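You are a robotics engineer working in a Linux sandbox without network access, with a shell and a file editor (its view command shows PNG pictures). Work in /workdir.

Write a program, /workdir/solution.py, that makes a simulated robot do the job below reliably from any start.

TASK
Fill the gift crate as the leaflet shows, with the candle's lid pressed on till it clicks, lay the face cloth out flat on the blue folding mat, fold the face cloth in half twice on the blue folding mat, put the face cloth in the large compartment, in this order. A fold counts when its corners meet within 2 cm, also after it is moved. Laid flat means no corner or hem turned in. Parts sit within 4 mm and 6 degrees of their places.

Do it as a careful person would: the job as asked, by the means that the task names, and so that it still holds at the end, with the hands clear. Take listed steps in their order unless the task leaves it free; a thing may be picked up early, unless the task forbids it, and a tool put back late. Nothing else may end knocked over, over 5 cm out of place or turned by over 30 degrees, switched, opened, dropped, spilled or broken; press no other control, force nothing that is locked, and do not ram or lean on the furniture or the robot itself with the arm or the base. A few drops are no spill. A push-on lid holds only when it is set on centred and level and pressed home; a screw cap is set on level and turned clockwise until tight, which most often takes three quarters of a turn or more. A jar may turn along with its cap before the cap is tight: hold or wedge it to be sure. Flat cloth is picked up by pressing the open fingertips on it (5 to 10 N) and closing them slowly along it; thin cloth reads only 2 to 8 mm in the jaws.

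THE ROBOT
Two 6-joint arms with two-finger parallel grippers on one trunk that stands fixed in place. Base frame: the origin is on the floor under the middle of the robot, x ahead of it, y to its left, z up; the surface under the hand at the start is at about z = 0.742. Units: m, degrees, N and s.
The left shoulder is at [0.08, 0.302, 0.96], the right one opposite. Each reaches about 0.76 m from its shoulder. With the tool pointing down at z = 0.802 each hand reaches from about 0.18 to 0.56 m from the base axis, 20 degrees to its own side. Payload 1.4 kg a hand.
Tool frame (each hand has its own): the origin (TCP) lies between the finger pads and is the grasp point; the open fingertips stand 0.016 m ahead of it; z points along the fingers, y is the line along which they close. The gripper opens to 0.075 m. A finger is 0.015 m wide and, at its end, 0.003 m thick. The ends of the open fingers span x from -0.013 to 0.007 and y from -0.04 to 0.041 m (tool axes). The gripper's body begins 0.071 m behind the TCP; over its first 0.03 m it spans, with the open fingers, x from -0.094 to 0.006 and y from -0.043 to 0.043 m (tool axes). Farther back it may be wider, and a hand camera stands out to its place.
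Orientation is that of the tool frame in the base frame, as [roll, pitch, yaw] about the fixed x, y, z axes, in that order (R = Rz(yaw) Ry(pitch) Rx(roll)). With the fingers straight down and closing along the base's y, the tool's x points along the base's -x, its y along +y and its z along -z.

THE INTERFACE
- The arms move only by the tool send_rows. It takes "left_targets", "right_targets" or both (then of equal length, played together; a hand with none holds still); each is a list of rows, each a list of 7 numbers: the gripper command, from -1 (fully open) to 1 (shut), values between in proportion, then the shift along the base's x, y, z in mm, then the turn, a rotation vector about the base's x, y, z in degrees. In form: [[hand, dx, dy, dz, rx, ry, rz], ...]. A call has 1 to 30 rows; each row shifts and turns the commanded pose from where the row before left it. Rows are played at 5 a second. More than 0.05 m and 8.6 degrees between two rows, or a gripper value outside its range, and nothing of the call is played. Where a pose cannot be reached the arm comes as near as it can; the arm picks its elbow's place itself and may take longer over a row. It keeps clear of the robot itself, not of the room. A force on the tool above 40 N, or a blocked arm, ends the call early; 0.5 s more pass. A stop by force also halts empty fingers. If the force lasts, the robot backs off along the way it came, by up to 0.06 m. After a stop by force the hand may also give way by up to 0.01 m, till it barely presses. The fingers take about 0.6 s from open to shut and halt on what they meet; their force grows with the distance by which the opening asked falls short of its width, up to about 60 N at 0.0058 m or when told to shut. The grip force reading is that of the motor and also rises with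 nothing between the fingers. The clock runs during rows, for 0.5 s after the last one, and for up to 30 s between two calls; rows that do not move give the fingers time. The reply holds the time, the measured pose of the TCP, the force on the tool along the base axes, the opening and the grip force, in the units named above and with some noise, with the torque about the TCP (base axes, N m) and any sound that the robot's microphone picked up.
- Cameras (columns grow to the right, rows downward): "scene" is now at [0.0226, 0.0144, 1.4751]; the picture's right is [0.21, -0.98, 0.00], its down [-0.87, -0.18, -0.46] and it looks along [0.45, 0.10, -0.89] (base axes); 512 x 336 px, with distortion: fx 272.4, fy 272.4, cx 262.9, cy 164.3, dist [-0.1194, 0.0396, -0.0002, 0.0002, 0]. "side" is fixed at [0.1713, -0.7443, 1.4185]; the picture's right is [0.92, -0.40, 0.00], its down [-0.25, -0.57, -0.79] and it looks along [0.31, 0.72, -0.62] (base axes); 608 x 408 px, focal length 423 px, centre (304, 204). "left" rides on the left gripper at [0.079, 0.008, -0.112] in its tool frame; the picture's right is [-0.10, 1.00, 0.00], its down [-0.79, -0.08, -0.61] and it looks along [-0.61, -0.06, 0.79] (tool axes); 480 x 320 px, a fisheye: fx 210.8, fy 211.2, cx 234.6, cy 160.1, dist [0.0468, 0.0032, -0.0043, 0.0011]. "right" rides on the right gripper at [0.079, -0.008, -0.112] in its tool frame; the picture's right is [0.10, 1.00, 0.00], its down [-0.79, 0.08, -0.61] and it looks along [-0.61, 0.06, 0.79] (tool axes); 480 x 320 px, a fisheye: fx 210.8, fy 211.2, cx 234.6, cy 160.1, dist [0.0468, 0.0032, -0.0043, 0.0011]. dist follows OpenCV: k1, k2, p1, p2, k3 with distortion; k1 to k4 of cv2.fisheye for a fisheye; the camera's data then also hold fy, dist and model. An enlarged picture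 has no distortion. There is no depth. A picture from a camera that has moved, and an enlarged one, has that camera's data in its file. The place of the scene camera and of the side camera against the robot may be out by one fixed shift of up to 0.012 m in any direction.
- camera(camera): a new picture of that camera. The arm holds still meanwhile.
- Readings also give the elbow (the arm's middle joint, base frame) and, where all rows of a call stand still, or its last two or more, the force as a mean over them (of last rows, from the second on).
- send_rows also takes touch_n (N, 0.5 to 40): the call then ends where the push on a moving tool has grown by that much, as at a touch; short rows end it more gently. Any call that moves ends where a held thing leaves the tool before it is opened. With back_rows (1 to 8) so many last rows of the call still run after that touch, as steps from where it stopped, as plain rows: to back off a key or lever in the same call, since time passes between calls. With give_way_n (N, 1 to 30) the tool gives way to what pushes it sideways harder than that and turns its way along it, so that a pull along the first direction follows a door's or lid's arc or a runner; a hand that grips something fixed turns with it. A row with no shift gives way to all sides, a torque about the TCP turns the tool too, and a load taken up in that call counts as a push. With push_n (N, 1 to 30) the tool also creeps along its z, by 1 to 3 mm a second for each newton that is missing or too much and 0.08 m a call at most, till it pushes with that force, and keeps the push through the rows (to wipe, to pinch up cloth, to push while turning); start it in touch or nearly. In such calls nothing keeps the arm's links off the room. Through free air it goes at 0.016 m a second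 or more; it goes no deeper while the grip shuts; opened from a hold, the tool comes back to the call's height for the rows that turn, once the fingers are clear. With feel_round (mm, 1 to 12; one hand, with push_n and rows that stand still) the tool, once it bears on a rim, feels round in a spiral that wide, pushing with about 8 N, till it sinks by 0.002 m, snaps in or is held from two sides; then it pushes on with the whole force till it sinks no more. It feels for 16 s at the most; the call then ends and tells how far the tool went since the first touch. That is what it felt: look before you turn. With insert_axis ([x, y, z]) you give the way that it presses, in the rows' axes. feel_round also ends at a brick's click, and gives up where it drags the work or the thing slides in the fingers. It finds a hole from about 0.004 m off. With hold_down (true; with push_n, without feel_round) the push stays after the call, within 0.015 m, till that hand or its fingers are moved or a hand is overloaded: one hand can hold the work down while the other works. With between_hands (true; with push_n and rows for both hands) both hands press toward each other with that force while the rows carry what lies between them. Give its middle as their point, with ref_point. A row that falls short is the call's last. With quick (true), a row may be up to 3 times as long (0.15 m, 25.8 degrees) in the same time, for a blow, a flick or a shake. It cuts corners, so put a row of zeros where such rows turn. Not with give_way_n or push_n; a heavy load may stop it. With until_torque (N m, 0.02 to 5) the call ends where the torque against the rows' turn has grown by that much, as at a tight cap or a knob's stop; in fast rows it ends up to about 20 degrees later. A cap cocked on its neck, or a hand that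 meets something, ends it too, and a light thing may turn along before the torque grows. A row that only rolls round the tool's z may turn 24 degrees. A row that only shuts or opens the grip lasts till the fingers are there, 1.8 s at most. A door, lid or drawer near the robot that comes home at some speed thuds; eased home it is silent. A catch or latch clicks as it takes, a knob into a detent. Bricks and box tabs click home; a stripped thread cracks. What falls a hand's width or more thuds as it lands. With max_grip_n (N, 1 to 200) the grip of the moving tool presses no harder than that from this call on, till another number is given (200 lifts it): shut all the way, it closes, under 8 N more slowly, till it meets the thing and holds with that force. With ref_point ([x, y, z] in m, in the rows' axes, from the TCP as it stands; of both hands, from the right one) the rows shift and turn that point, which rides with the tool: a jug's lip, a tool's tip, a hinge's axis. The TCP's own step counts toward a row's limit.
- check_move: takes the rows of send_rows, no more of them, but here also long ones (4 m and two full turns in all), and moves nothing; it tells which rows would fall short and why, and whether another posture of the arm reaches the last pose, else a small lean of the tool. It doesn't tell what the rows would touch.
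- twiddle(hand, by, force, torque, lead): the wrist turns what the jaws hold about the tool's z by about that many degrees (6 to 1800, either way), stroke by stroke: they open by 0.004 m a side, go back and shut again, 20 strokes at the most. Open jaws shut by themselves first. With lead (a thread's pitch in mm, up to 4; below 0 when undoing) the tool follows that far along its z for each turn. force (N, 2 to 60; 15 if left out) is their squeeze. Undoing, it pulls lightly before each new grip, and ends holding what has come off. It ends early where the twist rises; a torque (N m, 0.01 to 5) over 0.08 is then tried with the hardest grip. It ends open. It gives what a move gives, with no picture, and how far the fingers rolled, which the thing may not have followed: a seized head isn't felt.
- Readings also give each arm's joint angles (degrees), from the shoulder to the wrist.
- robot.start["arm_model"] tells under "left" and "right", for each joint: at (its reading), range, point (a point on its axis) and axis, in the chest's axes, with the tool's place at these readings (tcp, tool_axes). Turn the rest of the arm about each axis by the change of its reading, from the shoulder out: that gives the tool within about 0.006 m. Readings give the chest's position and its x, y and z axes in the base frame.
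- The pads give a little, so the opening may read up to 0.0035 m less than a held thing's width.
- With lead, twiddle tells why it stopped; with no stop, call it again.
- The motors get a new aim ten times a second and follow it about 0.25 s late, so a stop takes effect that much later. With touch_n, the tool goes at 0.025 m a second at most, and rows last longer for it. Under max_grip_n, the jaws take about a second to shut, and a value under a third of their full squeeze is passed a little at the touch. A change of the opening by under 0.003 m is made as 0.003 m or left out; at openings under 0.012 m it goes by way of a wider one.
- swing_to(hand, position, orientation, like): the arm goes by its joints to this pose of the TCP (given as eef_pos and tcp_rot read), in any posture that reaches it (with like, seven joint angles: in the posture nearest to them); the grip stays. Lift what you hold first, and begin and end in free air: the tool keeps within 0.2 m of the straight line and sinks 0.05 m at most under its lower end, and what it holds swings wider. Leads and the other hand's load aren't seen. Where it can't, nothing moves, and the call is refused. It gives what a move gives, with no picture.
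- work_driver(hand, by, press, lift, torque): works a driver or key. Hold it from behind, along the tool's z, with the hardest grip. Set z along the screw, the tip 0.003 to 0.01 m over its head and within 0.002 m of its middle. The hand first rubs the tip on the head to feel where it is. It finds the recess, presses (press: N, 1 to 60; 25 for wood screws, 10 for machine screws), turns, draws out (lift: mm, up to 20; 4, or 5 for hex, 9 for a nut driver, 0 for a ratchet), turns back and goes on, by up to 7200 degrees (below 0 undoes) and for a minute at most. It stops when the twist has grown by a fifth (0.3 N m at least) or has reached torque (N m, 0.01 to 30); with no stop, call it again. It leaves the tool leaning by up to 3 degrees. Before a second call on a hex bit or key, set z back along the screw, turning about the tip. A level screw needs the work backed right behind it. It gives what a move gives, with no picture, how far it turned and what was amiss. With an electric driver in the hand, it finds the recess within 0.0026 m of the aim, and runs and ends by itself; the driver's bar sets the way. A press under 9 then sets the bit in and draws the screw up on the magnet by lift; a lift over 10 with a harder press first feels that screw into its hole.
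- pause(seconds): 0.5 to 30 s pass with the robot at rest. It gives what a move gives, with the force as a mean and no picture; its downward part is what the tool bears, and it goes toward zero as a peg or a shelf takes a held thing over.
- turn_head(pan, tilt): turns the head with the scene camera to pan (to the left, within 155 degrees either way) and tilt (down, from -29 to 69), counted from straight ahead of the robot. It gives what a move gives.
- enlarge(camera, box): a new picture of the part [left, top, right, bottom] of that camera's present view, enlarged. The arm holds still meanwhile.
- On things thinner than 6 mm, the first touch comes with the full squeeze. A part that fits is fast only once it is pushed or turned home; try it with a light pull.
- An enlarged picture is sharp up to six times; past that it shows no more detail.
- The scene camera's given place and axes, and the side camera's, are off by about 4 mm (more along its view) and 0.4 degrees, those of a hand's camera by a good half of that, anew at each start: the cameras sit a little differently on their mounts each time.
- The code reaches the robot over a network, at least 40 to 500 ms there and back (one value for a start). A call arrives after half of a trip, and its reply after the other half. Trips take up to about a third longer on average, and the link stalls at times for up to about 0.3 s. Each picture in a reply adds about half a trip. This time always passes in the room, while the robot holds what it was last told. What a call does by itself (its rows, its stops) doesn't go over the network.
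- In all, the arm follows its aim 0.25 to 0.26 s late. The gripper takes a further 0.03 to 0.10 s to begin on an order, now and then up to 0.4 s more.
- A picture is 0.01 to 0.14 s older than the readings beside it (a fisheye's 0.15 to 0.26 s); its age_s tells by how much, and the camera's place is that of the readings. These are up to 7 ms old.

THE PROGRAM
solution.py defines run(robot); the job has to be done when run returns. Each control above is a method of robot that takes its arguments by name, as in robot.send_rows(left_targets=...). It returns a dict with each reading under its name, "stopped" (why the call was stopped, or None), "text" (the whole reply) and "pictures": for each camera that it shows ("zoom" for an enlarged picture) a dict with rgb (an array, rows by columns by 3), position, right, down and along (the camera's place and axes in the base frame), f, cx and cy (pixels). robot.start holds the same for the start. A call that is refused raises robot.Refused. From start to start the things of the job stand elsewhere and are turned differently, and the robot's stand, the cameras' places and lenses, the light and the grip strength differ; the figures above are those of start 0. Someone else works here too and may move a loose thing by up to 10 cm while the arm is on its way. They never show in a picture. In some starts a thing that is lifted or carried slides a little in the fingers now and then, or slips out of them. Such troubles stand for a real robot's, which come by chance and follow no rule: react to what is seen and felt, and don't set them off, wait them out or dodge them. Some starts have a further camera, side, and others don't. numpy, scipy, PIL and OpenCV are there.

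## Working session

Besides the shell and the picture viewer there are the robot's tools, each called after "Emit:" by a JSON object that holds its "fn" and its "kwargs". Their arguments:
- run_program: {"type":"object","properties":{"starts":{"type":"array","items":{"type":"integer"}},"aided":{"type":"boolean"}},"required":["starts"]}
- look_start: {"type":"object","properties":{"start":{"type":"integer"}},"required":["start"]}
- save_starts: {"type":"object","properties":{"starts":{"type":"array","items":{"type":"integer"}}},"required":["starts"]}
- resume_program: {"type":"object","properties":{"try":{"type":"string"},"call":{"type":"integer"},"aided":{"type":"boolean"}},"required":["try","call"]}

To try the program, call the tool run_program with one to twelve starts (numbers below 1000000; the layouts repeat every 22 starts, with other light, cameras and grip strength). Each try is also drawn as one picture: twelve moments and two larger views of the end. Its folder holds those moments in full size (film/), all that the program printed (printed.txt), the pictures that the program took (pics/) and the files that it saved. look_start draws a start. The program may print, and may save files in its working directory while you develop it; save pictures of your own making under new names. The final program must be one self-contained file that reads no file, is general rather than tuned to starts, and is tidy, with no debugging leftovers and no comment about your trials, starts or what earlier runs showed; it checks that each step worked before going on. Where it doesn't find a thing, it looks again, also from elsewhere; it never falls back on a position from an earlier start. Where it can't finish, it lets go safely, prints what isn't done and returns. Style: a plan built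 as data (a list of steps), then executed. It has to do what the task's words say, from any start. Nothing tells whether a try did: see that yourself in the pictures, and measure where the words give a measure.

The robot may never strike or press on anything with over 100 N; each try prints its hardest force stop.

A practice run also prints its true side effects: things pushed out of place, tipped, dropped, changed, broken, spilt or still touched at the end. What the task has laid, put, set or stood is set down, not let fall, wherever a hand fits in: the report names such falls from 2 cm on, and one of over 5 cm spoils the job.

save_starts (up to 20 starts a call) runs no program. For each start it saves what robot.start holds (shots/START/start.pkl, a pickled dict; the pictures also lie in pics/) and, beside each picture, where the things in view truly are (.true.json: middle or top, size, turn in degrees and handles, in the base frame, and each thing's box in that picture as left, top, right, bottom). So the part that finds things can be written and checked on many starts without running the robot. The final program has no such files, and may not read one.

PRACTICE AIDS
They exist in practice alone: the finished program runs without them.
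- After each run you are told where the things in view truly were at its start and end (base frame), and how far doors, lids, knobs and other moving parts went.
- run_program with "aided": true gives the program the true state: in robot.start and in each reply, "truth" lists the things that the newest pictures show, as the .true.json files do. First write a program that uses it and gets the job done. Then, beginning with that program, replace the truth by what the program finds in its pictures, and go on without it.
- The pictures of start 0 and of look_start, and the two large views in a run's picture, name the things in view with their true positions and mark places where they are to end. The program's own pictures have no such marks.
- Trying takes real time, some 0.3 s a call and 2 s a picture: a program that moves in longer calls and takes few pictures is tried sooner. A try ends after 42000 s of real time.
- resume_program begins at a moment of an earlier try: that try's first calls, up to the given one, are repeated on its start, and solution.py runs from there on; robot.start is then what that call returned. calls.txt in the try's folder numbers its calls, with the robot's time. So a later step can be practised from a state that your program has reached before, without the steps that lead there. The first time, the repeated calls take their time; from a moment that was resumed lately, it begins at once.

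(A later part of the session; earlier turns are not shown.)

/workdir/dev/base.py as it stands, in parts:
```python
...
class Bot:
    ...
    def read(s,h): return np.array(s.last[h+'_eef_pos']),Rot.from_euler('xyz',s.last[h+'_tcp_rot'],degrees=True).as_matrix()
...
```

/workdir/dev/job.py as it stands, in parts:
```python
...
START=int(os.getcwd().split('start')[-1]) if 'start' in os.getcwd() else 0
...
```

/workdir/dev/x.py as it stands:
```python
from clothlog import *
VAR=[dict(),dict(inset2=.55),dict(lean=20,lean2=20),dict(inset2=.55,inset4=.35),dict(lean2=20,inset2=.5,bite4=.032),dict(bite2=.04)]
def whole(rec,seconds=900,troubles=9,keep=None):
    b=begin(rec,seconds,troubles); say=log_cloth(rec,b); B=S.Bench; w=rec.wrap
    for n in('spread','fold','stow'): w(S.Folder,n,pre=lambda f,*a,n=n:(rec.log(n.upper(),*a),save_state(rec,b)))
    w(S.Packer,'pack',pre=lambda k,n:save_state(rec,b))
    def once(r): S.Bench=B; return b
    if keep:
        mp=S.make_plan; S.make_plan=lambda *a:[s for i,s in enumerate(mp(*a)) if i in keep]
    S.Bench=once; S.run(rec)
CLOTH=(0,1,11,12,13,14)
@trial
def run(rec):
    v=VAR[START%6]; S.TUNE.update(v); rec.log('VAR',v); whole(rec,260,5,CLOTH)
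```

```bash
cd /workdir && cat src/i_cloth.py
```

```text
# ---------------------------------------------------------------- handling the cloth

HOVER = 0.07
PINCH_FORCE = 8
RELEASE_WIDTH = 0.046
SWEEP_WIDTHS = (0.014, 0.066)
TURNS = (0, -15, 15, -30, 30, -45, 45)
TUNE = dict(lean=30, inset2=0.084, bite2=0.034, pulled=0.5, short2=0.003, sweep=5, bite=0.036)


@dataclass
class Nip:
    """A pinch: where the outer finger meets the cloth's edge, the way into the cloth, and how much of it is gathered.

    The inner finger stays on its spot, the anchor, while the outer one pushes the edge up into a ridge against it.
    """
    edge: np.ndarray
    inward: np.ndarray
    bite: float
    layers: int = 1

    def __post_init__(self):
        self.thickness = self.layers * CLOTH_THICKNESS
        self.width = self.bite + max(0.008, self.thickness)
        self.anchor = at_height(self.edge + self.bite * self.inward, MAT_Z)
        self.facing = bearing(-self.inward)
        self.lean = -np.degrees(np.arcsin(self.thickness / self.width))
        self.station = Station(self.anchor - self.width / 2 * self.inward, self.facing, self.lean, (9, 0), self.width)

    def stroke(self, points, facing, lean):
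        """Stations from this pinch through the points, turning on the way to the facing and the lean."""
        way = np.cumsum(norm(np.diff([self.anchor] + points, axis=0)))
        return [self.station] + [Station(point, self.facing + min(1, 2 * share) * wrap(facing - self.facing),
                                         self.lean + share * (lean - self.lean), (30 / self.layers, 45))
                                 for point, share in zip(points, way / way[-1])]


def corner_nip(corner, turn):
    """A pinch on the corner that closes along its diagonal, or turned from that by up to 45 degrees."""
    hem = about(UP, 135 * np.sign(turn)) @ corner.outward
    return Nip(corner.point + abs(turn) / 2250 * hem, about(UP, turn) @ -corner.outward, TUNE["bite"] - abs(turn) / 7500)


def folding(nip, onto, lean):
    """Stations that carry the pinched edge over in an arc and lay it on the edge opposite."""
    arc = ((0.05, 0.03), (0.22, 0.078), (0.5, 0.1), (0.78, 0.075), (0.95, 0.035), (1, 2 * nip.thickness + 0.006))
    points = [nip.anchor + share * (onto.anchor - nip.anchor) + height * UP for share, height in arc]
    return nip.stroke(points, bearing(onto.inward), lean)


@dataclass
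class Stroke:
    """What one hand does with the cloth: its pinch, the same pinch where the edge is to lie, and its poses on the way there.

    After that it opens and draws off; then one finger may hold the cloth down while the other sweeps out the ridge.
    """
    cost: float
    arm: Arm
    nip: Nip
    onto: Nip
    poses: list
    after: list

    def shift(self, offset):
        self.poses, self.after = ([pose.shifted(offset) for pose in poses] for poses in (self.poses, self.after))


def cheapest(strokes):
    """The cheapest of the strokes, or the first that is easy."""
    best = None
    for stroke in strokes:
        best = stroke if best is None or stroke.cost < best.cost else best
        if best.cost < 1.2:
            break
    return best


class Folder:
    """Spreads, folds and stows the face cloth."""

    def __init__(self, bench):
        self.bench, self.rig, self.arms = bench, bench.rig, bench.arms
        self.crate = bench.parts["crate"]
        self.outline = None

    def spread(self):
        for attempt in range(12):
            self.look(1)
            if self.lies_in(1):
                return
            stalled = attempt % 4 == 3 and self.outline.openness < 0.8
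            self.perform(not stalled and self.by_two_corners() or self.by_one_corner(attempt))
        raise Failed("the face cloth does not come out flat")

    def fold(self, layers):
        """Folds the cloth, which lies in so many layers, in half."""
        for _ in range(4):
            self.perform(self.first_fold() if layers == 1 else self.second_fold(), onto_itself=True)
            self.look(2 * layers)
            if self.lies_in(2 * layers):
                return
            if not self.lies_in(layers):
                break
        raise Failed("the corners of the face cloth do not meet")

    def stow(self):
        for _ in range(4):
            self.perform(self.stowing())
            self.look(4)
            beyond = np.abs(self.crate.pose.local(self.outline.points)[:, :2] - COMPARTMENT[:2]).max()
            if beyond < 0.115 and 0.17 < self.outline.openness < 0.33:
                return
            if not self.lies_in(4):
                break
        raise Failed("the face cloth does not lie folded in the large compartment")

    def look(self, layers):
        """Takes the cloth's outline from the head, with the hands out of the way."""
        self.bench.fixtures["heap"].pose = None
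        self.bench.find(self.crate)
        z = MAT_Z + layers * CLOTH_THICKNESS / 2
        for pan in (0, 35, -35):
            try:
                rough = Outline(self.rig.turn_head(pan, HEAD_TILT) if pan else self.rig.look("scene"), z)
                self.outline = Outline(self.rig.look("scene", rough.points, 0.03), z)
                return
            except Failed:
                continue
            finally:
                if pan:
                    self.rig.turn_head(0, HEAD_TILT)
        raise Failed("the face cloth is not to be seen")

    def lies_in(self, layers):
        """Whether the cloth lies on the mat in so many flat layers."""
        outline, corners = self.outline, self.outline.quad().values()
        beyond = (np.abs(self.bench.mat.local(outline.points)[:, :2]) - MAT_HALF).max()
        if layers == 1:
            return outline.measures(1, 1, 0.016) and beyond < 0.003 and max(corner.flaw for corner in corners) < 2.5
        return beyond < 0.05 and (outline.measures(0.5, 1, 0.016) if layers == 2 else outline.measures(0.52, 0.52, 0.03))

    def by_two_corners(self):
        """The strokes that lay the cloth out by two corners, or first bring one of these within reach; or None."""
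        for corners, over in self.hems()[:3]:
            strokes = [self.laying(hand, corners[hand], over) for hand in HANDS]
            worst = max(strokes, key=lambda stroke: stroke.cost)
            side, base, corner = SIDE[worst.arm.hand], worst.arm.chain.base, corners[worst.arm.hand]
            x = np.clip(corner.point[0], 0.3, 0.42)
            spot = np.array([x, base[1] - side * np.sqrt(0.48 ** 2 - (x - base[0]) ** 2), MAT_Z])
            if worst.cost > 2.2 and (corner.point - spot)[1] * side < 0.02 and norm(corner.point - spot) > 0.02:
                stroke = self.trailing(corner, [(corner.point + spot) / 2 + 0.02 * UP, spot + 0.007 * UP])
                if stroke.cost < np.inf:
                    return [stroke]
            if worst.cost < np.inf:
                return strokes
        return None

    def by_one_corner(self, attempt):
        """The stroke that hangs the cloth from one corner and trails it across the mat, which bares other corners."""
        corners = sorted(self.outline.corners, key=lambda corner: corner.flaw + corner.outward @ direction(137 * attempt) / 2)
        points = list(self.bench.mat([(-0.02, 0.16, 0.33), (-0.02, 0.04, 0.13), (-0.02, -0.08, 0.007)]))
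        strokes = (self.trailing(corner, [at_height(corner.point, MAT_Z + 0.15)] + points) for corner in corners)
        return next(([stroke] for stroke in strokes if stroke.cost < np.inf), [])

    def hems(self):
        """Pairs of sharp corners that may be the ends of one hem, best first.

        Each comes as a corner for each hand, and whether the cloth turns over when it is laid out by them.
        """
        corners, hems = self.outline.corners, []
        for i, first in enumerate(corners):
            between = np.inf
            for second in corners[i + 1:] + corners[:i]:
                flaw, gap = max(first.flaw, second.flaw), second.point - first.point
                if (flaw < min(2.5, between - 0.3) and 0.13 < norm(gap) < 1.07 * CLOTH_SIDE and abs(gap[1]) > 0.08
                        and np.cross(gap, self.outline.middle - first.point)[2] > 0):
                    over = gap[1] < 0
                    # what a fold or a lay has left undone has its free corners at the near end
                    rank = first.flaw + second.flaw - 3 * abs(gap[1]) + over * (0.4 if self.outline.openness > 0.9 else -0.4)
                    hems.append((rank, dict(zip(HANDS, (first, second) if over else (second, first))), over))
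                between = min(between, second.flaw)
        return [hem[1:] for hem in sorted(hems, key=lambda hem: hem[0])]

    def plan(self, hand, nip, stations, onto=None, cost=0.0):
        last, outward = stations[-1], -onto.inward if onto else 0 * UP
        after = [replace(last, point=last.point + off, width=RELEASE_WIDTH) for off in (0, 0.02 * outward + 0.015 * UP)]
        if onto:
            held, lean = last.point - 0.01 * outward - 0.008 * UP, TUNE["sweep"] * direction(last.facing) @ outward
            after += [Station(held + width / 2 * outward, last.facing, lean, (30, 0), width) for width in SWEEP_WIDTHS]
        effort, poses = plan_stroke(self.arms[hand], stations + after, self.bench.things())
        return Stroke(cost + effort, self.arms[hand], nip, onto, poses[:len(stations)], poses[len(stations):])

    def laying(self, hand, corner, over):
        """The stroke that hangs the cloth from this corner over the mat's near edge and draws it to the far one."""
        mat, side = self.bench.mat, SIDE[hand]
        place = Corner(mat((CLOTH_SIDE / 2 - 0.01, side * (CLOTH_SIDE / 2 + 0.002), 0)), mat.R @ unit((1, side, 0)), 0)

        def stroke(turn):
            nip, end = corner_nip(corner, turn), corner_nip(place, -turn if over else turn)
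            x, y, _ = mat.local(end.anchor)
            lay = list(mat([(-0.13, y, 0.3), (-0.17, y, 0.29), (-0.165, y, 0.25), (-0.11, y, 0.19),
                            (0, y, 0.1), (x - 0.03, y, 0.035), (x, y, CLOTH_THICKNESS + 0.007)]))
            lift = [nip.anchor + 0.04 * UP, at_height(0.6 * nip.anchor + 0.4 * lay[0], MAT_Z + 0.2)]
            return self.plan(hand, nip, nip.stroke(lift + lay, end.facing + 180 * over, 30 * over), end, abs(turn) / 15)

        return cheapest(map(stroke, TURNS[:5]))

    def trailing(self, corner, points):
        """The stroke of either hand that lifts the corner and trails it through the points."""
        way = unit(at_height(points[-1] - points[-2], 0))

        def stroke(hand, turn):
            nip = corner_nip(corner, turn)
            facing = nip.facing + np.clip(wrap(bearing(way) + turn - nip.facing), -45, 45)
            return self.plan(hand, nip, nip.stroke([nip.anchor + 0.02 * UP] + points, facing, 0), cost=abs(turn) / 45)

        return cheapest(stroke(hand, turn) for turn in TURNS for hand in HANDS)

    def first_fold(self):
        """The strokes that lay the far corners on the near ones."""
        quad = self.outline.quad()

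        def stroke(hand, turn):
            nip, onto = corner_nip(quad["far", hand], turn), corner_nip(quad["near", hand], -turn)
            return self.plan(hand, nip, folding(nip, onto, TUNE["lean"]), onto, abs(turn) / 10)

        return [cheapest(stroke(hand, turn) for turn in TURNS[:5]) for hand in HANDS]

    def side_nip(self, hand, distance, bite, layers):
        """A pinch on the left or right edge of the folded cloth, at that distance from its far end."""
        quad = self.outline.quad()
        far = quad["far", hand].point
        along = unit(far - quad["near", hand].point)
        return Nip(self.outline.nearest(far - distance * along), SIDE[hand] * np.cross(along, UP), bite, layers)

    def second_fold(self):
        """The stroke that lays the right end on the left one, which leaves the crease toward the crate."""
        nip, onto = self.side_nip("right", TUNE["inset2"], TUNE["bite2"], 2), self.side_nip("left", TUNE["inset2"], TUNE["bite2"] + TUNE["short2"], 2)
        return [min((self.plan(hand, nip, folding(nip, onto, TUNE["lean"]), onto) for hand in HANDS), key=lambda stroke: stroke.cost)]

    def stowing(self):
        """The stroke that takes the folded cloth by its crease and trails it over the crate's wall."""
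        nip, crate = self.side_nip("right", 0.07, 0.036, 4), self.crate.pose
        points = [nip.anchor + 0.05 * UP, nip.anchor + 0.11 * UP - 0.05 * nip.inward]
        points += list(crate([COMPARTMENT + (0, y, z) for y, z in ((0.085, 0.115), (0, 0.08), (-0.037, 0.045), (-0.045, 0.018))]))
        return [self.plan("right", nip, nip.stroke(points, crate.yaw - 90, -10))]

    def perform(self, strokes, onto_itself=False):
        """Carries the strokes out as far as they go, and leaves the hands clear."""
        if max((stroke.cost for stroke in strokes), default=np.inf) == np.inf:
            raise Failed("there is no way to take the face cloth as it lies")
        try:
            self.pinch(strokes, onto_itself)
            self.carry(strokes, onto_itself)
            if onto_itself and len(strokes) == 2:
                self.line_up(strokes)
            self.let_go(strokes)
            if strokes[0].onto:
                self.smooth(strokes)
        except Failed as failure:
            print(f"face cloth: {failure}")
        self.free_hands()

    def pinch(self, strokes, onto_itself):
        """Finds the edge anew from each hand, presses the open fingertips on it and closes them slowly."""
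        rig = self.rig
        self.bench.travel({s.arm.hand: s.poses[0].raised(HOVER) for s in strokes},
                          {s.arm.hand: s.nip.width for s in strokes}, ease=4)
        tools = {}
        for s in strokes:
            rig.come_to_rest(s.arm)
            shift = self.outline.shift_in(rig.look(s.arm.hand), self.outline.stretch(s.nip.edge, s.nip.inward, 0.045), 0.012)
            if shift is None:
                raise Failed("it is no longer where it was")
            tools[s.arm.hand] = s.poses[0].shifted(shift)
        self.bear_down(tools)
        shut = {s.arm.hand: s.arm.aim.shifted(s.nip.inward * (s.nip.width / 2 - s.nip.thickness)) for s in strokes}
        felt = [np.clip(s.arm.pose(TIP)[2] - s.poses[0](TIP)[2], -0.004, 0.004) for s in strokes]
        if rig.move(shut, rows=6, widths=dict.fromkeys(shut, 0.0), rest=1):
            rig.grip(dict.fromkeys(shut, 0.0))
        if any(s.arm.opening < 0.0015 + 0.0025 * np.log2(s.nip.layers) for s in strokes):
            rig.move({hand: tool.raised(0.005) for hand, tool in tools.items()}, rows=3,
                     widths={s.arm.hand: s.nip.width for s in strokes})
            raise Failed("the jaws did not get hold of it")
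        # where the inner fingers have not stayed on their spots, they have pulled the whole cloth along
        pulled = TUNE["pulled"] * onto_itself * np.mean([s.arm.pose(TIP) - shut[s.arm.hand](TIP) for s in strokes], 0)
        for s, height in zip(strokes, felt):
            s.shift(at_height(pulled, height))
            s.poses[0] = s.arm.pose.raised(0.005)

    def bear_down(self, tools):
        """Lowers the open fingertips to these poses, and on till they press. An arm is stiffer the nearer its hand is."""
        arms = {hand: self.arms[hand] for hand in tools}
        idle = {hand: arm.force[2] for hand, arm in arms.items()}
        give = {hand: norm((tools[hand].p - arm.chain.base)[:2]) ** 2 / 300 for hand, arm in arms.items()}
        ways = {hand: [tool.raised(0.015), tool.raised(0.003 - PINCH_FORCE * give[hand])] for hand, tool in tools.items()}
        if self.rig.move(ways, 0.1, 2, rest=2, max_grip_n=200):
            raise Failed("a hand was stopped on its way to it")
        for _ in range(3):
            missing = {hand: PINCH_FORCE + idle[hand] - arm.force[2] for hand, arm in arms.items()}
            if max(map(abs, missing.values())) < 2.5:
                break
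            self.rig.move({hand: arm.aim.raised(-np.clip(missing[hand] * give[hand], -0.004, 0.006))
                           for hand, arm in arms.items()}, rest=2)

    def carry(self, strokes, onto_itself):
        """Takes the hands through their poses.

        If the cloth slips from one of them, the other still lays it down; a fold that is not nearly done it takes back.
        """
        stopped = self.rig.move({s.arm.hand: s.poses[1:] for s in strokes}, 0.15, ease=3)
        if not stopped:
            return
        self.rig.call("pause", seconds=0.5)
        if any(s.arm.opening > 0.001 for s in strokes):
            reached = np.argmin([norm(pose.p - strokes[0].arm.pose.p) for pose in strokes[0].poses[:-1]])
            back = onto_itself and reached < len(strokes[0].poses) - 3
            self.rig.move({s.arm.hand: s.poses[reached::-1] if back else s.poses[reached + 1:] for s in strokes}, 0.15, ease=2)
        raise Failed(stopped)

    def line_up(self, strokes):
        """Follows the lower corners to where the hands now see them."""
        for s in strokes:
            stretch = self.outline.stretch(s.onto.edge, s.onto.inward, 0.028)
            shift = self.outline.shift_in(self.rig.look(s.arm.hand), stretch, 0.024)
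            if shift is not None:
                s.shift(at_height(s.onto.anchor + shift + 0.003 * EX - s.poses[-1](TIP), 0))
        self.rig.move({s.arm.hand: s.poses[-1] for s in strokes}, 0.05, ease=2)

    def let_go(self, strokes):
        opened, off = ({s.arm.hand: s.after[i] for s in strokes} for i in (0, 1))
        self.rig.move(opened, rows=3, rest=3, widths=dict.fromkeys(opened, RELEASE_WIDTH))
        self.rig.move({hand: [pose, pose.raised(0.035)] for hand, pose in off.items()}, 0.08)

    def smooth(self, strokes):
        held, swept = ({s.arm.hand: s.after[i] for s in strokes} for i in (2, 3))
        self.rig.move({hand: pose.raised(0.045) for hand, pose in held.items()}, 0.15, ease=2, rest=2,
                      widths=dict.fromkeys(held, SWEEP_WIDTHS[0]))
        self.bear_down(held)
        self.rig.move({hand: pose.raised(self.arms[hand].aim.p[2] - held[hand].p[2]) for hand, pose in swept.items()},
                      rows=6, rest=1, widths=dict.fromkeys(held, SWEEP_WIDTHS[1]))

    def free_hands(self):
        """Lowers what cloth is still held, opens the jaws and lifts the hands clear."""
        rig = self.rig
        holding = {hand: arm.aim.at_height(MAT_Z + 0.07) for hand, arm in self.arms.items()
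                   if arm.width == 0 and arm.opening > 0.001 and arm.pose.p[2] > MAT_Z + 0.09}
        if holding:
            rig.move(holding, 0.12)
        shut = {hand: RELEASE_WIDTH for hand, arm in self.arms.items() if arm.width == 0}
        if shut:
            rig.grip(shut)
        low = {hand: arm.aim.at_height(MAT_Z + 0.11) for hand, arm in self.arms.items() if arm.aim.p[2] < MAT_Z + 0.1}
        if low:
            rig.move(low, 0.15)
        for arm in self.arms.values():
            rig.take_bearings(arm)
```

```bash
cd /workdir && cat src/h_outline.py src/j_main.py dev/clothlog.py
```

```text
# ---------------------------------------------------------------- seeing the cloth

CLOTH_SIDE = 0.276
CLOTH_THICKNESS = 0.004
ENDS = {"far": 1.0, "near": -1.0}


@dataclass
class Corner:
    """A corner of the cloth's outline, the way it points, and its flaw: under 1 where it is sharp and square."""
    point: np.ndarray
    outward: np.ndarray
    flaw: float


class Outline:
    """The outline of the cloth in one picture: a point every millimetre, counter-clockwise seen from above."""

    def __init__(self, view, z):
        mask = largest_blob(cv2.GaussianBlur(np.float32(view.mask("cloth")), (0, 0), 1) > 0.5)
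        if mask.sum() < 300:
            raise Failed("the face cloth is not to be seen")
        contour = max(cv2.findContours(np.uint8(mask), cv2.RETR_EXTERNAL, cv2.CHAIN_APPROX_NONE)[0], key=len)[:, 0]
        points = view.on_plane(ndimage.gaussian_filter1d(np.float64(contour), 1, 0, mode="wrap"), z)
        way = np.cumsum(norm(points - np.roll(points, 1, 0)))
        self.points = np.stack([np.interp(np.arange(0, way[-1], 0.001), way, x, period=way[-1]) for x in points.T], 1)
        self.openness = cv2.contourArea(np.float32(self.points[:, :2])) / CLOTH_SIDE ** 2
        self.middle = self.points.mean(0)
        self.normals = np.cross(unit(self.ahead(3) - self.ahead(-3)), UP)
        beside = view.project(self.points + 0.005 * self.normals)
        self.free = view.lookup(~view.fingers, beside)
        self.corners = self.find_corners()

    def ahead(self, millimetres):
        return np.roll(self.points, -millimetres, 0)

    def turning(self, near, far):
        """The angle by which the outline turns between its stretches so far before and behind each point."""
        before, after = self.ahead(-near) - self.ahead(-far), self.ahead(far) - self.ahead(near)
        return wrap(bearing(after.T) - bearing(before.T))

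    def find_corners(self):
        tight, wide = self.turning(0, 6), self.turning(5, 20)
        hidden = ndimage.uniform_filter1d(np.float64(~self.free), 41, mode="wrap")
        flaws = np.maximum(68 - tight, 0) / 15 + ((wide - 88) / 25) ** 2 + ((self.turning(20, 45) - 95) / 65) ** 2 + 5 * hidden
        outward = unit(unit(self.ahead(-5) - self.ahead(-25)) + unit(self.ahead(5) - self.ahead(25)))
        peaks = (tight == ndimage.maximum_filter1d(tight, 25, mode="wrap")) & (wide > 35)
        return [Corner(self.points[i], outward[i], flaws[i]) for i in np.flatnonzero(peaks)]

    def quad(self):
        """The four outermost corners of a cloth that lies about square to the robot, by end and side."""
        points = {(end, hand): self.points[np.argmax(self.points @ (x, y, 0))] for end, x in ENDS.items() for hand, y in SIDE.items()}
        quad = {}
        for (end, hand), point in points.items():
            sides = [unit(point - other) for key, other in points.items() if (key[0] == end) != (key[1] == hand)]
            flaw = min((corner.flaw for corner in self.corners if norm(corner.point - point) < 0.006), default=9)
            quad[end, hand] = Corner(point, unit(sum(sides)), flaw)
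        return quad

    def measures(self, depth, width, tolerance):
        """Whether the outline is a rectangle of these shares of the cloth's side."""
        far_left, far_right, near_left, near_right = (corner.point for corner in self.quad().values())
        sides = norm(np.array([far_left - near_left, far_right - near_right, far_left - far_right, near_left - near_right]))
        return (np.abs(sides - CLOTH_SIDE * np.repeat((depth, width), 2)).max() < tolerance
                and abs(self.openness - depth * width) < 0.06)

    def nearest(self, point):
        return self.points[np.argmin(norm(self.points - point))]

    def stretch(self, point, inward, depth):
        """The numbers of the outline's points round this one that lie no deeper inward than so much."""
        offsets = self.points - point
        return np.flatnonzero(self.free & (norm(offsets) < 0.075) & (offsets @ inward < depth))[::3]

    def shift_in(self, view, stretch, reach):
        """How far off a stretch of the outline shows in another picture; None if it isn't within reach any more."""
        steps = np.arange(-reach, reach + 1e-6, 0.001)
        shifts = np.array([(x, y, 0) for x in steps for y in steps])
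        evidence = (2.0 * view.mask("cloth") - 1) * ~view.fingers
        votes = np.concatenate([np.sign(depth) * view.lookup(evidence, view.project(
            shifts[:, None] + (self.points - depth * self.normals)[stretch])) for depth in (-0.005, -0.0015, 0.0015, 0.005)], 1)
        scores = votes.sum(1) / (np.abs(votes).sum(1) + 0.3 * votes.shape[1]) - 4 * norm(shifts)
        return shifts[scores.argmax()] if scores.max() > 0.3 else None


# ---------------------------------------------------------------- the job

GIFTS = ("lip balm", "lotion", "shower gel", "candle", "bath salts")
SETBACKS = 4


@dataclass
class Step:
    """A step of the job. Its action checks its own result; if that fails, the job goes on so many steps back."""
    words: str
    action: callable
    back: int = 0


def make_plan(bench, packer, folder):
    return [
        Step("calibrate the cameras and arms on the folding mat", bench.calibrate),
        Step("find the crate and what goes in it", bench.survey),
        Step("slide the divider into its slots", partial(packer.pack, "divider")),
        Step("lay the cork insert behind the divider", partial(packer.pack, "insert")),
        Step("find the gifts again", bench.survey),
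        *(Step(f"stand the {name} in its hole", partial(packer.pack, name)) for name in GIFTS),
        Step("press the lid on the candle till it clicks", partial(packer.pack, "lid")),
        Step("lay the face cloth out flat on the mat", folder.spread),
        Step("fold the face cloth in half", partial(folder.fold, 1), back=1),
        Step("fold the face cloth in half again", partial(folder.fold, 2), back=2),
        Step("put the face cloth in the large compartment", folder.stow, back=3),
    ]


def run(robot):
    bench = Bench(robot)
    packer, folder = Packer(bench), Folder(bench)
    plan, done, setbacks = make_plan(bench, packer, folder), 0, 0
    while done < len(plan) and setbacks < SETBACKS:
        step = plan[done]
        try:
            step.action()
            done += 1
        except Failed as failure:
            print(f"Could not {step.words}: {failure}")
            done, setbacks = done - step.back, setbacks + 1
            try:
                packer.free_hands()
                bench.travel({})
            except Failed as failure:
                print(f"Could not clear the hands: {failure}")
    print("Not done: " + "; ".join(step.words for step in plan[done:]) if done < len(plan) else "All steps are done.")
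from job import *
def log_cloth(rec,b,peek=True):
    w=rec.wrap; log=rec.log; mm=lambda v:(np.asarray(v)*1000).round().astype(int).tolist(); of=open('outlines.pkl','wb')
    def say(tag):
        t=rec.truth['face cloth']; log(' CLOTH',tag,mm(np.array(t['own_corners'])-rec.truth['blue folding mat']['top']),'top',round(1000*(t['top_z']-.742)),'open',t['lies_open'])
    def looked(o,f,layers=1):
        o=f.outline; say('look'); q=o.quad(); pickle.dump((rec.n,o.points,b.rig.gains['scene'],(b.rig.head_seat.p,b.rig.head_seat.R),(b.mat.p,b.mat.R)),of); of.flush()
        log('  quad',[mm(b.mat.local(q[k].point)[:2]) for k in(('near','left'),('near','right'),('far','right'),('far','left'))],'area %.2f'%o.openness,'corners',[(*mm(b.mat.local(c.point)[:2]),round(float(c.flaw),1)) for c in o.corners if c.flaw<3.5])
    w(S.Folder,'look',post=looked)
    def desc(s):
        def att(T):
            y=T.R[:,1]*np.sign(s.poses[0].R[:,1]@-s.nip.inward); return '%d/%d/%d'%(bearing(y),np.degrees(np.arcsin(y[2])),np.degrees(np.arctan2(-T.R[2,0],-T.R[2,2])))
        return '%s %.1f %s %s > %s %s'%(s.arm.hand[0],s.cost,mm(b.mat.local(s.nip.anchor)[:2]),att(s.poses[0]),mm(b.mat.local(s.poses[-1](TIP))),att(s.poses[-1])) if s.cost<np.inf else s.arm.hand[0]+' NO@%d'%(len(s.poses)-1)
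    w(S.Folder,'perform',pre=lambda f,ss,**k:log('PERFORM',' | '.join(map(desc,ss))))
    w(S.Outline,'shift_in',post=lambda r,*a:log('  shift',None if r is None else mm(r[:2])))
    def hands(tag,pic):
        def f(*a,**k):
            ss=[x for x in a if isinstance(x,(tuple,list))][-1]
            log('  '+tag,' | '.join('%s o %.1f F %s tip %s'%(s.arm.hand[0],s.arm.opening*1000,s.arm.force.round(),mm(b.mat.local(s.arm.pose(TIP)))) for s in ss))
            if pic and peek:
                for s in ss: b.rig.look(s.arm.hand,s.arm.pose(TIP),pic)
                say(tag)
        return f
    w(S.Folder,'pinch',post=hands('pinched',.06)); w(S.Folder,'carry',post=hands('carried',.08))
    w(S.Folder,'line_up',post=hands('lined',0)); w(S.Folder,'let_go',post=hands('released',.1)); w(S.Folder,'smooth',post=hands('ironed',.08))
    return say
```

```bash
cd /workdir && cat src/d_rig.py; cat dev/cs.py dev/cv.py dev/land.py
```

```text
# ---------------------------------------------------------------- the robot

FULL_OPENING = 0.075

# how far friction keeps each motor behind its command, and how far the play in its gears keeps the link behind that
FRICTION_LAG = np.radians([0.07, 0.3, 0.22, 0.62, 0.45, 0.55])
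GEAR_PLAY = np.radians([0.14, 0.11, 0.06, 0.05, 0.10, 0.09])


def read_pose(reply, hand):
    roll, pitch, yaw = reply[hand + "_tcp_rot"]
    return Pose(reply[hand + "_eef_pos"], about(UP, yaw) @ about(EY, pitch) @ about(EX, roll))


class Arm:
    """One arm: its readings, its standing command, its load, and the map from readings to true poses.

    The map has zero errors of the joints, sag of the pitch joints under the hand's weight,
    a shift of the arm's base, and the seat of the hand camera.
    """

    PRIOR = np.r_[np.radians([0.7, 0.7, 0.7, 4, 1.5, 4]), 0.01, 0.01, 0.04,
                  [0.015] * 3, [0.004] * 3, np.radians([0.3] * 3)]
    USUAL = np.r_[np.zeros(8), 0.055, np.zeros(9)]

    def __init__(self, hand, start):
        self.hand = hand
        self.chain = Chain(start["arm_model"][hand], np.array(start["chest position"]))
        self.update(start)
        self.sense = np.zeros(6, int)
        self.friction = FRICTION_LAG.copy()
        self.restart(self.reading, adrift=False)
        self.width = FULL_OPENING
        self.load = self.held = None
        self.lens = View(start["pictures"][hand])
        self.nominal_mount = self.reading.inv() @ self.lens.reported
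        self.errors = self.USUAL.copy()
        self.sightings = []

    def update(self, reply):
        self.reading = read_pose(reply, self.hand)
        self.opening = reply[self.hand + "_opening"]
        self.force = np.array(reply.get(self.hand + "_mean force", reply[self.hand + "_wrist_force"]))

    def restart(self, command, adrift):
        """Takes the robot's standing command to be this pose; adrift, that is only roughly so."""
        self.command, self.adrift = command, adrift
        self.wanted = self.chain.inverse(command)[0] - self.sense * GEAR_PLAY

    def _bend(self, q, errors):
        pose, points, axes = self.chain.frames(q)
        levers = np.cross(axes[1:4], pose((-0.04, 0, -0.13)) - points[1:4]) @ -UP
        return errors[:6] + np.r_[0, errors[6:9] * (levers - (0.35, 0.25, 0.07)), 0, 0]

    def _true(self, q, errors):
        return self.chain.forward(q + self._bend(q, errors)).shifted(errors[9:12])

    def pose_at(self, q):
        """The true pose of the tool at these joint angles."""
        return self._true(q, self.errors)

    def joints_for(self, pose):
        """Joint angles that bring the tool truly to the pose, or near it, and the margin left in degrees."""
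        q, margin = self.chain.inverse(pose.shifted(-self.errors[9:12]), self.errors[:6])
        return self.chain.clip(q + self.errors[:6] - self._bend(q, self.errors)), margin

    def margin(self, poses):
        return self.chain.inverse(poses.shifted(-self.errors[9:12]), self.errors[:6])[1]

    def swing(self, a, b):
        """The most that a joint turns between two true poses, in degrees."""
        return np.degrees(np.abs(self.joints_for(a)[0] - self.joints_for(b)[0]).max())

    @property
    def joints(self):
        return self.chain.inverse(self.reading)[0] - self.sense * GEAR_PLAY

    @property
    def lag(self):
        return self.chain.inverse(self.command)[0] - self.chain.inverse(self.reading)[0]

    @property
    def pose(self):
        return self.pose_at(self.joints)

    @property
    def aim(self):
        return self.pose_at(self.wanted)

    @property
    def camera(self):
        return self.pose @ self.nominal_mount.nudged(self.errors[12:])

    def learn(self, camera):
        """Refits the map with the camera's true pose at the present readings."""
        self.sightings.append((self.joints, camera))
        noise = np.repeat([0.0004, np.radians(0.09)], 3)

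        def misfit(errors):
            back = self.nominal_mount.nudged(errors[12:]).inv()
            return np.concatenate([self._true(q, errors).twist_to(seen @ back) / noise for q, seen in self.sightings])

        self.errors = solve(misfit, self.PRIOR, self.errors, spread=6.0, rounds=3, usual=self.USUAL)

    def commands_for(self, poses):
        """Commands that take the tool through the true poses: each joint's leads it by its friction and play."""
        commands, reached = [], self.joints
        for pose in poses:
            self.wanted = self.joints_for(pose)[0]
            step = self.wanted - reached
            moving = (step * self.sense > 0) | (np.abs(step) > 0.2 * (FRICTION_LAG + GEAR_PLAY))
            self.sense = np.where(moving, np.sign(step), self.sense).astype(int)
            reached = np.where(moving, self.wanted, reached)
            commands.append(self.chain.forward(self.chain.clip(self.wanted + self.sense * (self.friction + GEAR_PLAY))))
        return commands


class Rig:
    """Moves the arms to true poses and takes pictures with known camera poses."""

    def __init__(self, robot):
        self.robot = robot
        self.arms = {hand: Arm(hand, robot.start) for hand in HANDS}
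        self.head = View(robot.start["pictures"]["scene"])
        self.head_seat = Pose()
        self.reply = robot.start
        self.snapped = False
        self.gains = dict.fromkeys(("scene",) + HANDS, 1.0)

    def call(self, control, **arguments):
        try:
            reply = getattr(self.robot, control)(**arguments)
        except self.robot.Refused as refusal:
            raise Failed(f"the robot refused {control}: {refusal}") from None
        if "left_eef_pos" in reply:
            self.reply = reply
            self.snapped |= "snap" in reply["text"] or "click" in reply["text"]
            for arm in self.arms.values():
                arm.update(reply)
        return reply

    def turn_head(self, pan, tilt):
        self.call("turn_head", pan=float(pan), tilt=float(tilt))
        self.head = self.look("scene")
        return self.head

    def balance(self, camera, view, table_points):
        gains = view.white_balance(table_points)
        view.tint(gains)
        self.gains[camera] = self.gains[camera] * gains

    def place_camera(self, camera, view):
        view.pose = view.reported @ self.head_seat if camera == "scene" else self.arms[camera].camera
        return view

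    def look(self, camera, at=None, margin=0.0):
        """A picture of the camera's whole view, or an enlarged one of the points `at` with a margin."""
        arm = self.arms.get(camera)
        if at is None:
            picture = self.call("camera", camera=camera)["pictures"][camera]
        else:
            lens, at = self.place_camera(camera, arm.lens if arm else self.head), np.atleast_2d(at)
            pixels, pad = lens.project(at), (margin * lens.focal[0] / norm(at - lens.pose.p))[:, None]
            low = np.clip((pixels - pad).min(0), 0, lens.size - 30)
            high = np.clip((pixels + pad).max(0), low + 30, lens.size)
            picture = self.call("enlarge", camera=camera, box=[int(x) for x in (*low, *high)])["pictures"]["zoom"]
        view = View(picture, self.gains[camera])
        if arm:
            arm.reading = view.reported @ arm.nominal_mount.inv()
        return self.place_camera(camera, view)

    def play(self, commands, rest=0, widths=None, **options):
        """Sends each hand through a list of motor poses, its jaws going evenly to `widths`, then rests some rows.

        Returns why it stopped early, if it did.
        """
        rows = {}
        for hand, poses in commands.items():
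            arm = self.arms[hand]
            ramp = np.linspace(arm.width, (widths or {}).get(hand, arm.width), len(poses) + 1)[1:]
            arm.width = (widths or {}).get(hand, arm.width)
            grips = np.clip(1 - 2 * np.r_[ramp, [arm.width] * rest] / FULL_OPENING, -1, 1)
            steps = [np.r_[(b.p - a.p) * 1000, np.degrees(rotvec(b.R @ a.R.T))]
                     for a, b in zip([arm.command] + poses, poses)] + [np.zeros(6)] * rest
            rows[hand + "_targets"] = np.c_[grips, steps]
        pieces = 1 + np.max([(norm(r[:, 1:4]) / 49, norm(r[:, 4:]) / 8.5) for r in rows.values()], (0, 1)).astype(int)
        rows = {key: np.repeat(np.c_[r[:, 0], r[:, 1:] / pieces[:, None]], pieces, 0).tolist() for key, r in rows.items()}
        for first in range(0, pieces.sum(), 30):
            reply = self.call("send_rows", **{key: r[first:first + 30] for key, r in rows.items()}, **options)
            stopped = reply["stopped"] or ("out of reach" if "out of reach" in reply["text"] else None)
            if stopped or "push_n" in options:
                for hand in commands:
                    self.arms[hand].restart(self.arms[hand].reading, adrift=True)
                return stopped
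        for hand, poses in commands.items():
            if poses:
                self.arms[hand].command = poses[-1]
        return None

    def move(self, paths, speed=0.23, ease=0, rows=1, **options):
        """Moves the hands together through their lists of true poses; returns why it stopped early, if it did.

        The end is drawn out over `ease` more rows, since joints that stop at speed swing past their aim and stick.
        """
        paths = {hand: [self.arms[hand].aim] + (path if isinstance(path, list) else [path])
                 for hand, path in paths.items()}
        poses = {hand: path[:1] for hand, path in paths.items()}
        for leg in range(1, max(len(path) for path in paths.values())):
            ends = {hand: (path[min(leg - 1, len(path) - 1)], path[min(leg, len(path) - 1)])
                    for hand, path in paths.items()}
            count = int(np.ceil(max(max(norm(b.p - a.p) / (0.2 * speed), a.angle_to(b) / min(8, 50 * speed),
                                        self.arms[hand].swing(a, b) / (80 * speed), rows) for hand, (a, b) in ends.items())))
            for hand, (a, b) in ends.items():
                poses[hand] += [a.toward(b, i / count) for i in range(1, count + 1)]
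        for way in poses.values() if ease else ():
            end = way[-1]
            for i in range(max(1, len(way) - 3), len(way)):
                way[i] = way[i - 1].toward(way[i], 0.7)
            way += [end.toward(way[-1], (i / ease) ** 2.5) for i in reversed(range(ease))]
        return self.play({hand: self.arms[hand].commands_for(way[1:]) for hand, way in poses.items()}, **options)

    def come_to_rest(self, arm):
        """In free air, waits for the joints to catch up. Where they stop tells of their friction and of the command's drift."""
        if (np.abs(arm.lag) > FRICTION_LAG + 0.025).any():
            self.call("pause", seconds=0.7)
        surplus = np.clip(arm.lag - arm.sense * arm.friction, -0.02, 0.02)
        arm.friction += 0.12 * arm.sense * np.clip(surplus, -0.003, 0.003)
        q = arm.chain.inverse(arm.command)[0]
        arm.command = arm.chain.forward(q - 0.3 * surplus) @ arm.chain.forward(q).inv() @ arm.command

    def guide(self, arm, path, speed=0.1, **options):
        """Moves one hand, which must not be stopped on its way."""
        stopped = self.move({arm.hand: path}, speed, **options)
        if stopped:
            raise Failed(f"the {arm.hand} hand was stopped: {stopped}")

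    def take_bearings(self, arm):
        """In free air, fixes a standing command that a stop or a push has left unknown."""
        if arm.adrift:
            hand, before = arm.hand, self.reply
            self.call("swing_to", hand=hand, position=before[hand + "_eef_pos"], orientation=before[hand + "_tcp_rot"],
                      like=before[hand + "_joint angles"])
            arm.restart(read_pose(before, hand), adrift=False)

    def grip(self, widths, rows=1, **options):
        return self.play({hand: [] for hand in widths}, rows, widths, **options)
"""cs.py RUN: corner offsets after each look"""
import sys,glob,re,numpy as np,ast
for d in sorted(glob.glob('/workdir/runs/%s_start*'%sys.argv[1])):
    out=[]; step=''
    for l in open(d+'/log.txt'):
        m=re.match(r'\[(\d+) \d+s\] +(\w+) ?(.*)',l)
        if not m: continue
        n,tag,rest=m.groups()
        if tag=='VAR': out.append(rest.replace("'",'').replace(' ',''))
        if tag in('SPREAD','FOLD','STOW'): step=tag[:2]+rest
        if tag in('PRINT','QUIT','HOOKERR','Traceback'): out.append('#%s %s'%(n,(rest or tag)[:60]))
        if tag=='CLOTH' and rest.startswith('look'):
            A,B,C,D=np.array(ast.literal_eval(re.search(r'\[\[.*\]\]',rest).group())); f=lambda v:','.join(map(str,v)); top,op=re.search(r'top (\S+) open (\S+)',rest).groups()
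            out.append('sp %s'%op if step=='SP' else '\n   %s#%s D %s C %s'%(step,n,f(D-A),f(C-B)) if step=='FO1' else '%s#%s D %s C %s B %s t%s max %d/%d'%(step,n,f(D-A),f(C-A),f(B-A),top,*[max(np.linalg.norm((p-q)[:k]) for p in(A,B,C,D) for q in(A,B,C,D)) for k in(2,3)]))
    print(d.split('start')[-1],' | '.join(out))
"""cv.py RUN STEP: per stroke, where the errors come from (STEP SP, FO1, FO2, ST)"""
import sys,glob,re,numpy as np,ast
f=lambda v:','.join('%d'%x for x in v).ljust(11)
def strokes(run):
  for d in sorted(glob.glob('/workdir/runs/%s_start*'%run)):
    step=''; cur={}
    for l in open(d+'/log.txt'):
        m=re.match(r'\[(\d+) \d+s\] +(\w+) ?(.*)',l)
        if not m: continue
        n,tag,rest=m.groups()
        if tag in('SPREAD','FOLD','STOW'): step=tag[:2]+rest
        if tag in('pinched','carried','ironed'): cur['h'+tag]={p.split()[0]:(float(p.split()[2]),np.array(ast.literal_eval(p.split('tip ')[1]))) for p in rest.split(' | ')}
        if tag=='CLOTH':
            k=rest.split()[0]; c=np.array(ast.literal_eval(re.search(r'\[\[.*\]\]',rest).group()))
            if k=='look':
                if 'ironed' in cur: yield d.split('start')[-1],n,step,cur,c
                cur={}
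            cur[k]=c
if __name__=='__main__':
  for s,n,step,c,end in strokes(sys.argv[1]):
    if step!=sys.argv[2]: continue
    for h in c['hpinched']:
        o,t0=c['hpinched'][h]; o1,t1=c['hcarried'][h]; t2=c['hironed'][h][1]
        if step in('SP','FO1'):
            k=np.argmin(np.linalg.norm(c['pinched']-t0,axis=1)); j=np.argsort(np.linalg.norm(end-end[k],axis=1))[1]
            print(s,n.ljust(3),h,'o %.1f/%.1f'%(o,o1),'bite',f((c['look'][k]-t0)[:2]),'held',f(c['pinched'][k]-t0),f(c['carried'][k]-t1),'z',t1[2],t2[2],'end-tip',f((end[k]-t1)[:2]),*(['base',f((c['pinched'][j]-c['look'][j])[:2]),f((end[j]-c['pinched'][j])[:2]),'res',f(end[k]-end[j])] if step=='FO1' else ['tip',f(t1[:2])]))
        else:
            print(s,n.ljust(3),h,'o %.1f/%.1f'%(o,o1),'pinch moves',*[f((c['pinched'][k]-c['look'][k])[:2]) for k in(0,1)],'held',*[f(c['carried'][k]-t1) for k in(1,2)],'z',t1[2],t2[2],'end-tip',*[f((end[k]-t1)[:2]) for k in(0,1,2)])
"""land.py: how well shift_in finds the lower layer at the end of a fold's carry"""
from tr import *
import re,ast
def state(d,n):
    fs=sorted((int(f.split('_')[-1][:-4]),f) for f in glob.glob('/workdir/runs/'+d.replace('_','_start')+'/state_*.pkl'))
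    return pickle.load(open([f for k,f in fs if k<=n][-1],'rb'))[0]
def view_at(d,n,b):
    c=run_calls(d)[n]; cam=c[1]['camera']; v=View(list(unpack(c[2])['pictures'].values())[0],b.rig.gains[cam]); a=b.arms.get(cam)
    if a: a.reading=v.reported@a.nominal_mount.inv(); a.sense*=0
    return b.rig.place_camera(cam,v)
def events(d):
    step=''
    for l in open('/workdir/runs/'+d.replace('_','_start')+'/log.txt'):
        m=re.match(r'\[(\d+) \d+s\] +(\w+) ?(.*)',l)
        if not m: continue
        n,tag,rest=m.groups()
        if tag in('SPREAD','FOLD','STOW'): step=tag[:2]+rest
        if tag=='CLOTH': yield int(n),step,rest.split()[0],np.array(ast.literal_eval(re.search(r'\[\[.*\]\]',rest).group()))
def dirs(run): return [run+'_'+d.split('start')[-1] for d in sorted(glob.glob('/workdir/runs/%s_start*'%run))]
if __name__=='__main__':
  for d in dirs(sys.argv[1]):
    out=[]
    for n,step,k,c in events(d):
        if k=='look': n0,c0=n,c
        if k=='carried' and step[:2]=='FO':
            b=state(d,n); f=Folder(b); L=int(step[2]); o=f.outline=Outline(view_at(d,n0,b),MAT_Z+L*.002); q=o.quad()
            for m,nip in([(n-1,corner_nip(q['near','left'],0)),(n,corner_nip(q['near','right'],0))] if L==1 else [(n,f.side_nip('left',.084,.034,2))]):
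                j=np.argmin(norm(c0-1000*b.mat.local(nip.edge))); s=o.shift_in(view_at(d,m,b),o.stretch(nip.edge,nip.inward,nip.bite-.008),.024)
                out.append('%s %s'%((c-c0)[j,:2],None if s is None else (s[:2]*1000-(c-c0)[j,:2]).round().astype(int)))
    print(d,' | '.join(out))
```

```bash
cd /workdir/dev && grep -n "field" ../src/*.py | head; python3 - <<'E'
import re
s=open('x.py').read()
s=re.sub(r"VAR=\[.*\]\n","VAR={177:dict(inset2=.07),183:dict(inset2=.07),184:dict(lean=20),188:dict(lean=20),191:dict(bite=.031,bite2=.03),192:dict(bite=.031,bite2=.03)}\n",s)
s=s.replace("v=VAR[START%6]","v=VAR.get(START,{})")
open('x.py','w').write(s)
E
cat job.py; cat rig.py | head -120
```

```text
from instr import *
S=load(); globals().update({k:v for k,v in S.__dict__.items() if not k.startswith('__')})
START=int(os.getcwd().split('start')[-1]) if 'start' in os.getcwd() else 0
class Quit(BaseException): pass
def save_state(rec,b,extra=None):
    r=b.rig.robot; b.rig.robot=None
    pickle.dump((b,extra,rec.truth,rec.n),open('state_%d.pkl'%rec.n,'wb')); b.rig.robot=r; rec.log('CHECKPOINT',rec.n)
def begin(rec,seconds=1e9,troubles=99):
    ctx={}; w=instrument(S,rec,ctx); t0=rec.clock; n=[0]
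    def pr(*a):
        rec.log('PRINT',*a); n[0]+=1
        if n[0]>troubles: raise Quit
    S.print=pr
    def guard(*a,**k):
        if rec.clock-t0>seconds: raise Quit
    w(S.Rig,'call',pre=guard)
    if rec.start['clock']>1:
        b,extra=restore(rec); del b.robot; b.rig.robot=rec
    else: b=S.Bench(rec)
    ctx['bench']=b; rec.wrap=w; return b
def trial(fn):
    def f(rec):
        try: fn(rec)
        except Quit: rec.log('QUIT')
    return guarded(f)
ORDER=('divider','insert','lip balm','lotion','shower gel','candle','bath salts','lid')
"""dev helpers: load src as one module, record calls, replay them"""
import os
for k in('OMP_NUM_THREADS','OPENBLAS_NUM_THREADS'): os.environ[k]='1'
import glob,sys,types,pickle,time,traceback,numpy as np,cv2
np.set_printoptions(precision=4,suppress=True,linewidth=200)
def load(src='/workdir/src'):
    m=types.ModuleType('sol'); sys.modules['sol']=m
    for f in sorted(glob.glob(src+'/*.py')): exec(compile(open(f).read(),f,'exec'),m.__dict__)
    return m
def pack(r):
    r=dict(r); r['pictures']={k:{**p,'rgb':cv2.imencode('.png',p['rgb'],[cv2.IMWRITE_PNG_COMPRESSION,1])[1]} for k,p in r['pictures'].items()}; return r
def unpack(r):
    r=dict(r); r['pictures']={k:{**p,'rgb':cv2.imdecode(p['rgb'],1)} for k,p in r['pictures'].items()}; return r
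class Rec:
    def __init__(s,robot):
        s.r=robot; s.start=robot.start; s.Refused=robot.Refused; s.n=0; s.clock=s.start.get('clock',0); s.truth={}
        s.f=open('calls.pkl','wb'); s.t=open('log.txt','w'); s.t0=time.time(); s._save('start',{},s.start)
    def _save(s,name,k,r):
        for t in r.get('truth',[]): s.truth[t['name']]=t
        pickle.dump((name,k,{**pack(r),'n':s.n}),s.f); s.f.flush()
    def log(s,*a): print(f'[{s.n} {s.clock:.0f}s]',*a,file=s.t,flush=True)
    def __getattr__(s,name):
        if name.startswith('__'): raise AttributeError(name)
        def f(**k):
            r=getattr(s.r,name)(**k); s.n+=1; s.clock=r.get('clock',s.clock); s._save(name,k,r)
            extra=[l for l in r['text'].split('\n') if not l.startswith(('left_','right_','clock','chest','head','left joints','right joints','taken','stops so far','stopped in')) and 'times; it' not in l]
            if r['stopped'] or extra: s.log('  !',name,r['stopped'],extra)
            return r
        return f
def calls(d):
    f=open(d+'/calls.pkl','rb'); o=[]
    while True:
        try: o.append(pickle.load(f))
        except Exception: return o
def guarded(fn):
    def run(robot):
        rec=Rec(robot)
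        try: fn(rec)
        except Exception: rec.log(traceback.format_exc()); print('EXC',traceback.format_exc()[-200:])
        rec.log('END wall %.0f cpu %.0f'%(time.time()-rec.t0,time.process_time()))
    return run

class Replay:
    """stands in for Rec, answering from a recording"""
    def __init__(s,d):
        s.C=calls(d); s.n=0; s.truth={}; s.start=s._get(); s.Refused=RuntimeError; s.clock=0
    def _get(s):
        r=unpack(s.C[s.n][2])
        for t in r.get('truth',[]): s.truth[t['name']]=t
        return r
    def log(s,*a): pass
    def __getattr__(s,name):
        if name.startswith('__'): raise AttributeError(name)
        def f(**k):
            s.n+=1; assert s.C[s.n][0]==name,(s.n,name,s.C[s.n][0]); return s._get()
        return f
def checkpoint(rec,g,extra,name=None):
    r=g.robot; g.robot=None
    pickle.dump((g,extra,rec.truth,rec.n),open(name or 'state_%d.pkl'%rec.n,'wb')); g.robot=r; rec.log('CHECKPOINT',rec.n)
def restore(rec):
    """finds the checkpoint whose readings match robot.start"""
    best=None
    for f in glob.glob('/workdir/runs/*/state_*.pkl'):
        d=os.path.dirname(f); n=int(f.split('_')[-1][:-4])
        try: t=[float(l.split()[1]) for l in open(d+'/calls.txt') if l.split()[0]==str(n)][0]
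        except Exception: continue
        if d.split('start')[-1]!=os.getcwd().split('start')[-1]: continue
        e=abs(t-rec.start['clock'])
        if best is None or e<best[0]: best=(e,f)
    g,extra,truth,n=pickle.load(open(best[1],'rb')); g.robot=rec; rec.n=n; rec.truth={**truth,**rec.truth}; rec.log('restored',best)
    return g,extra
```

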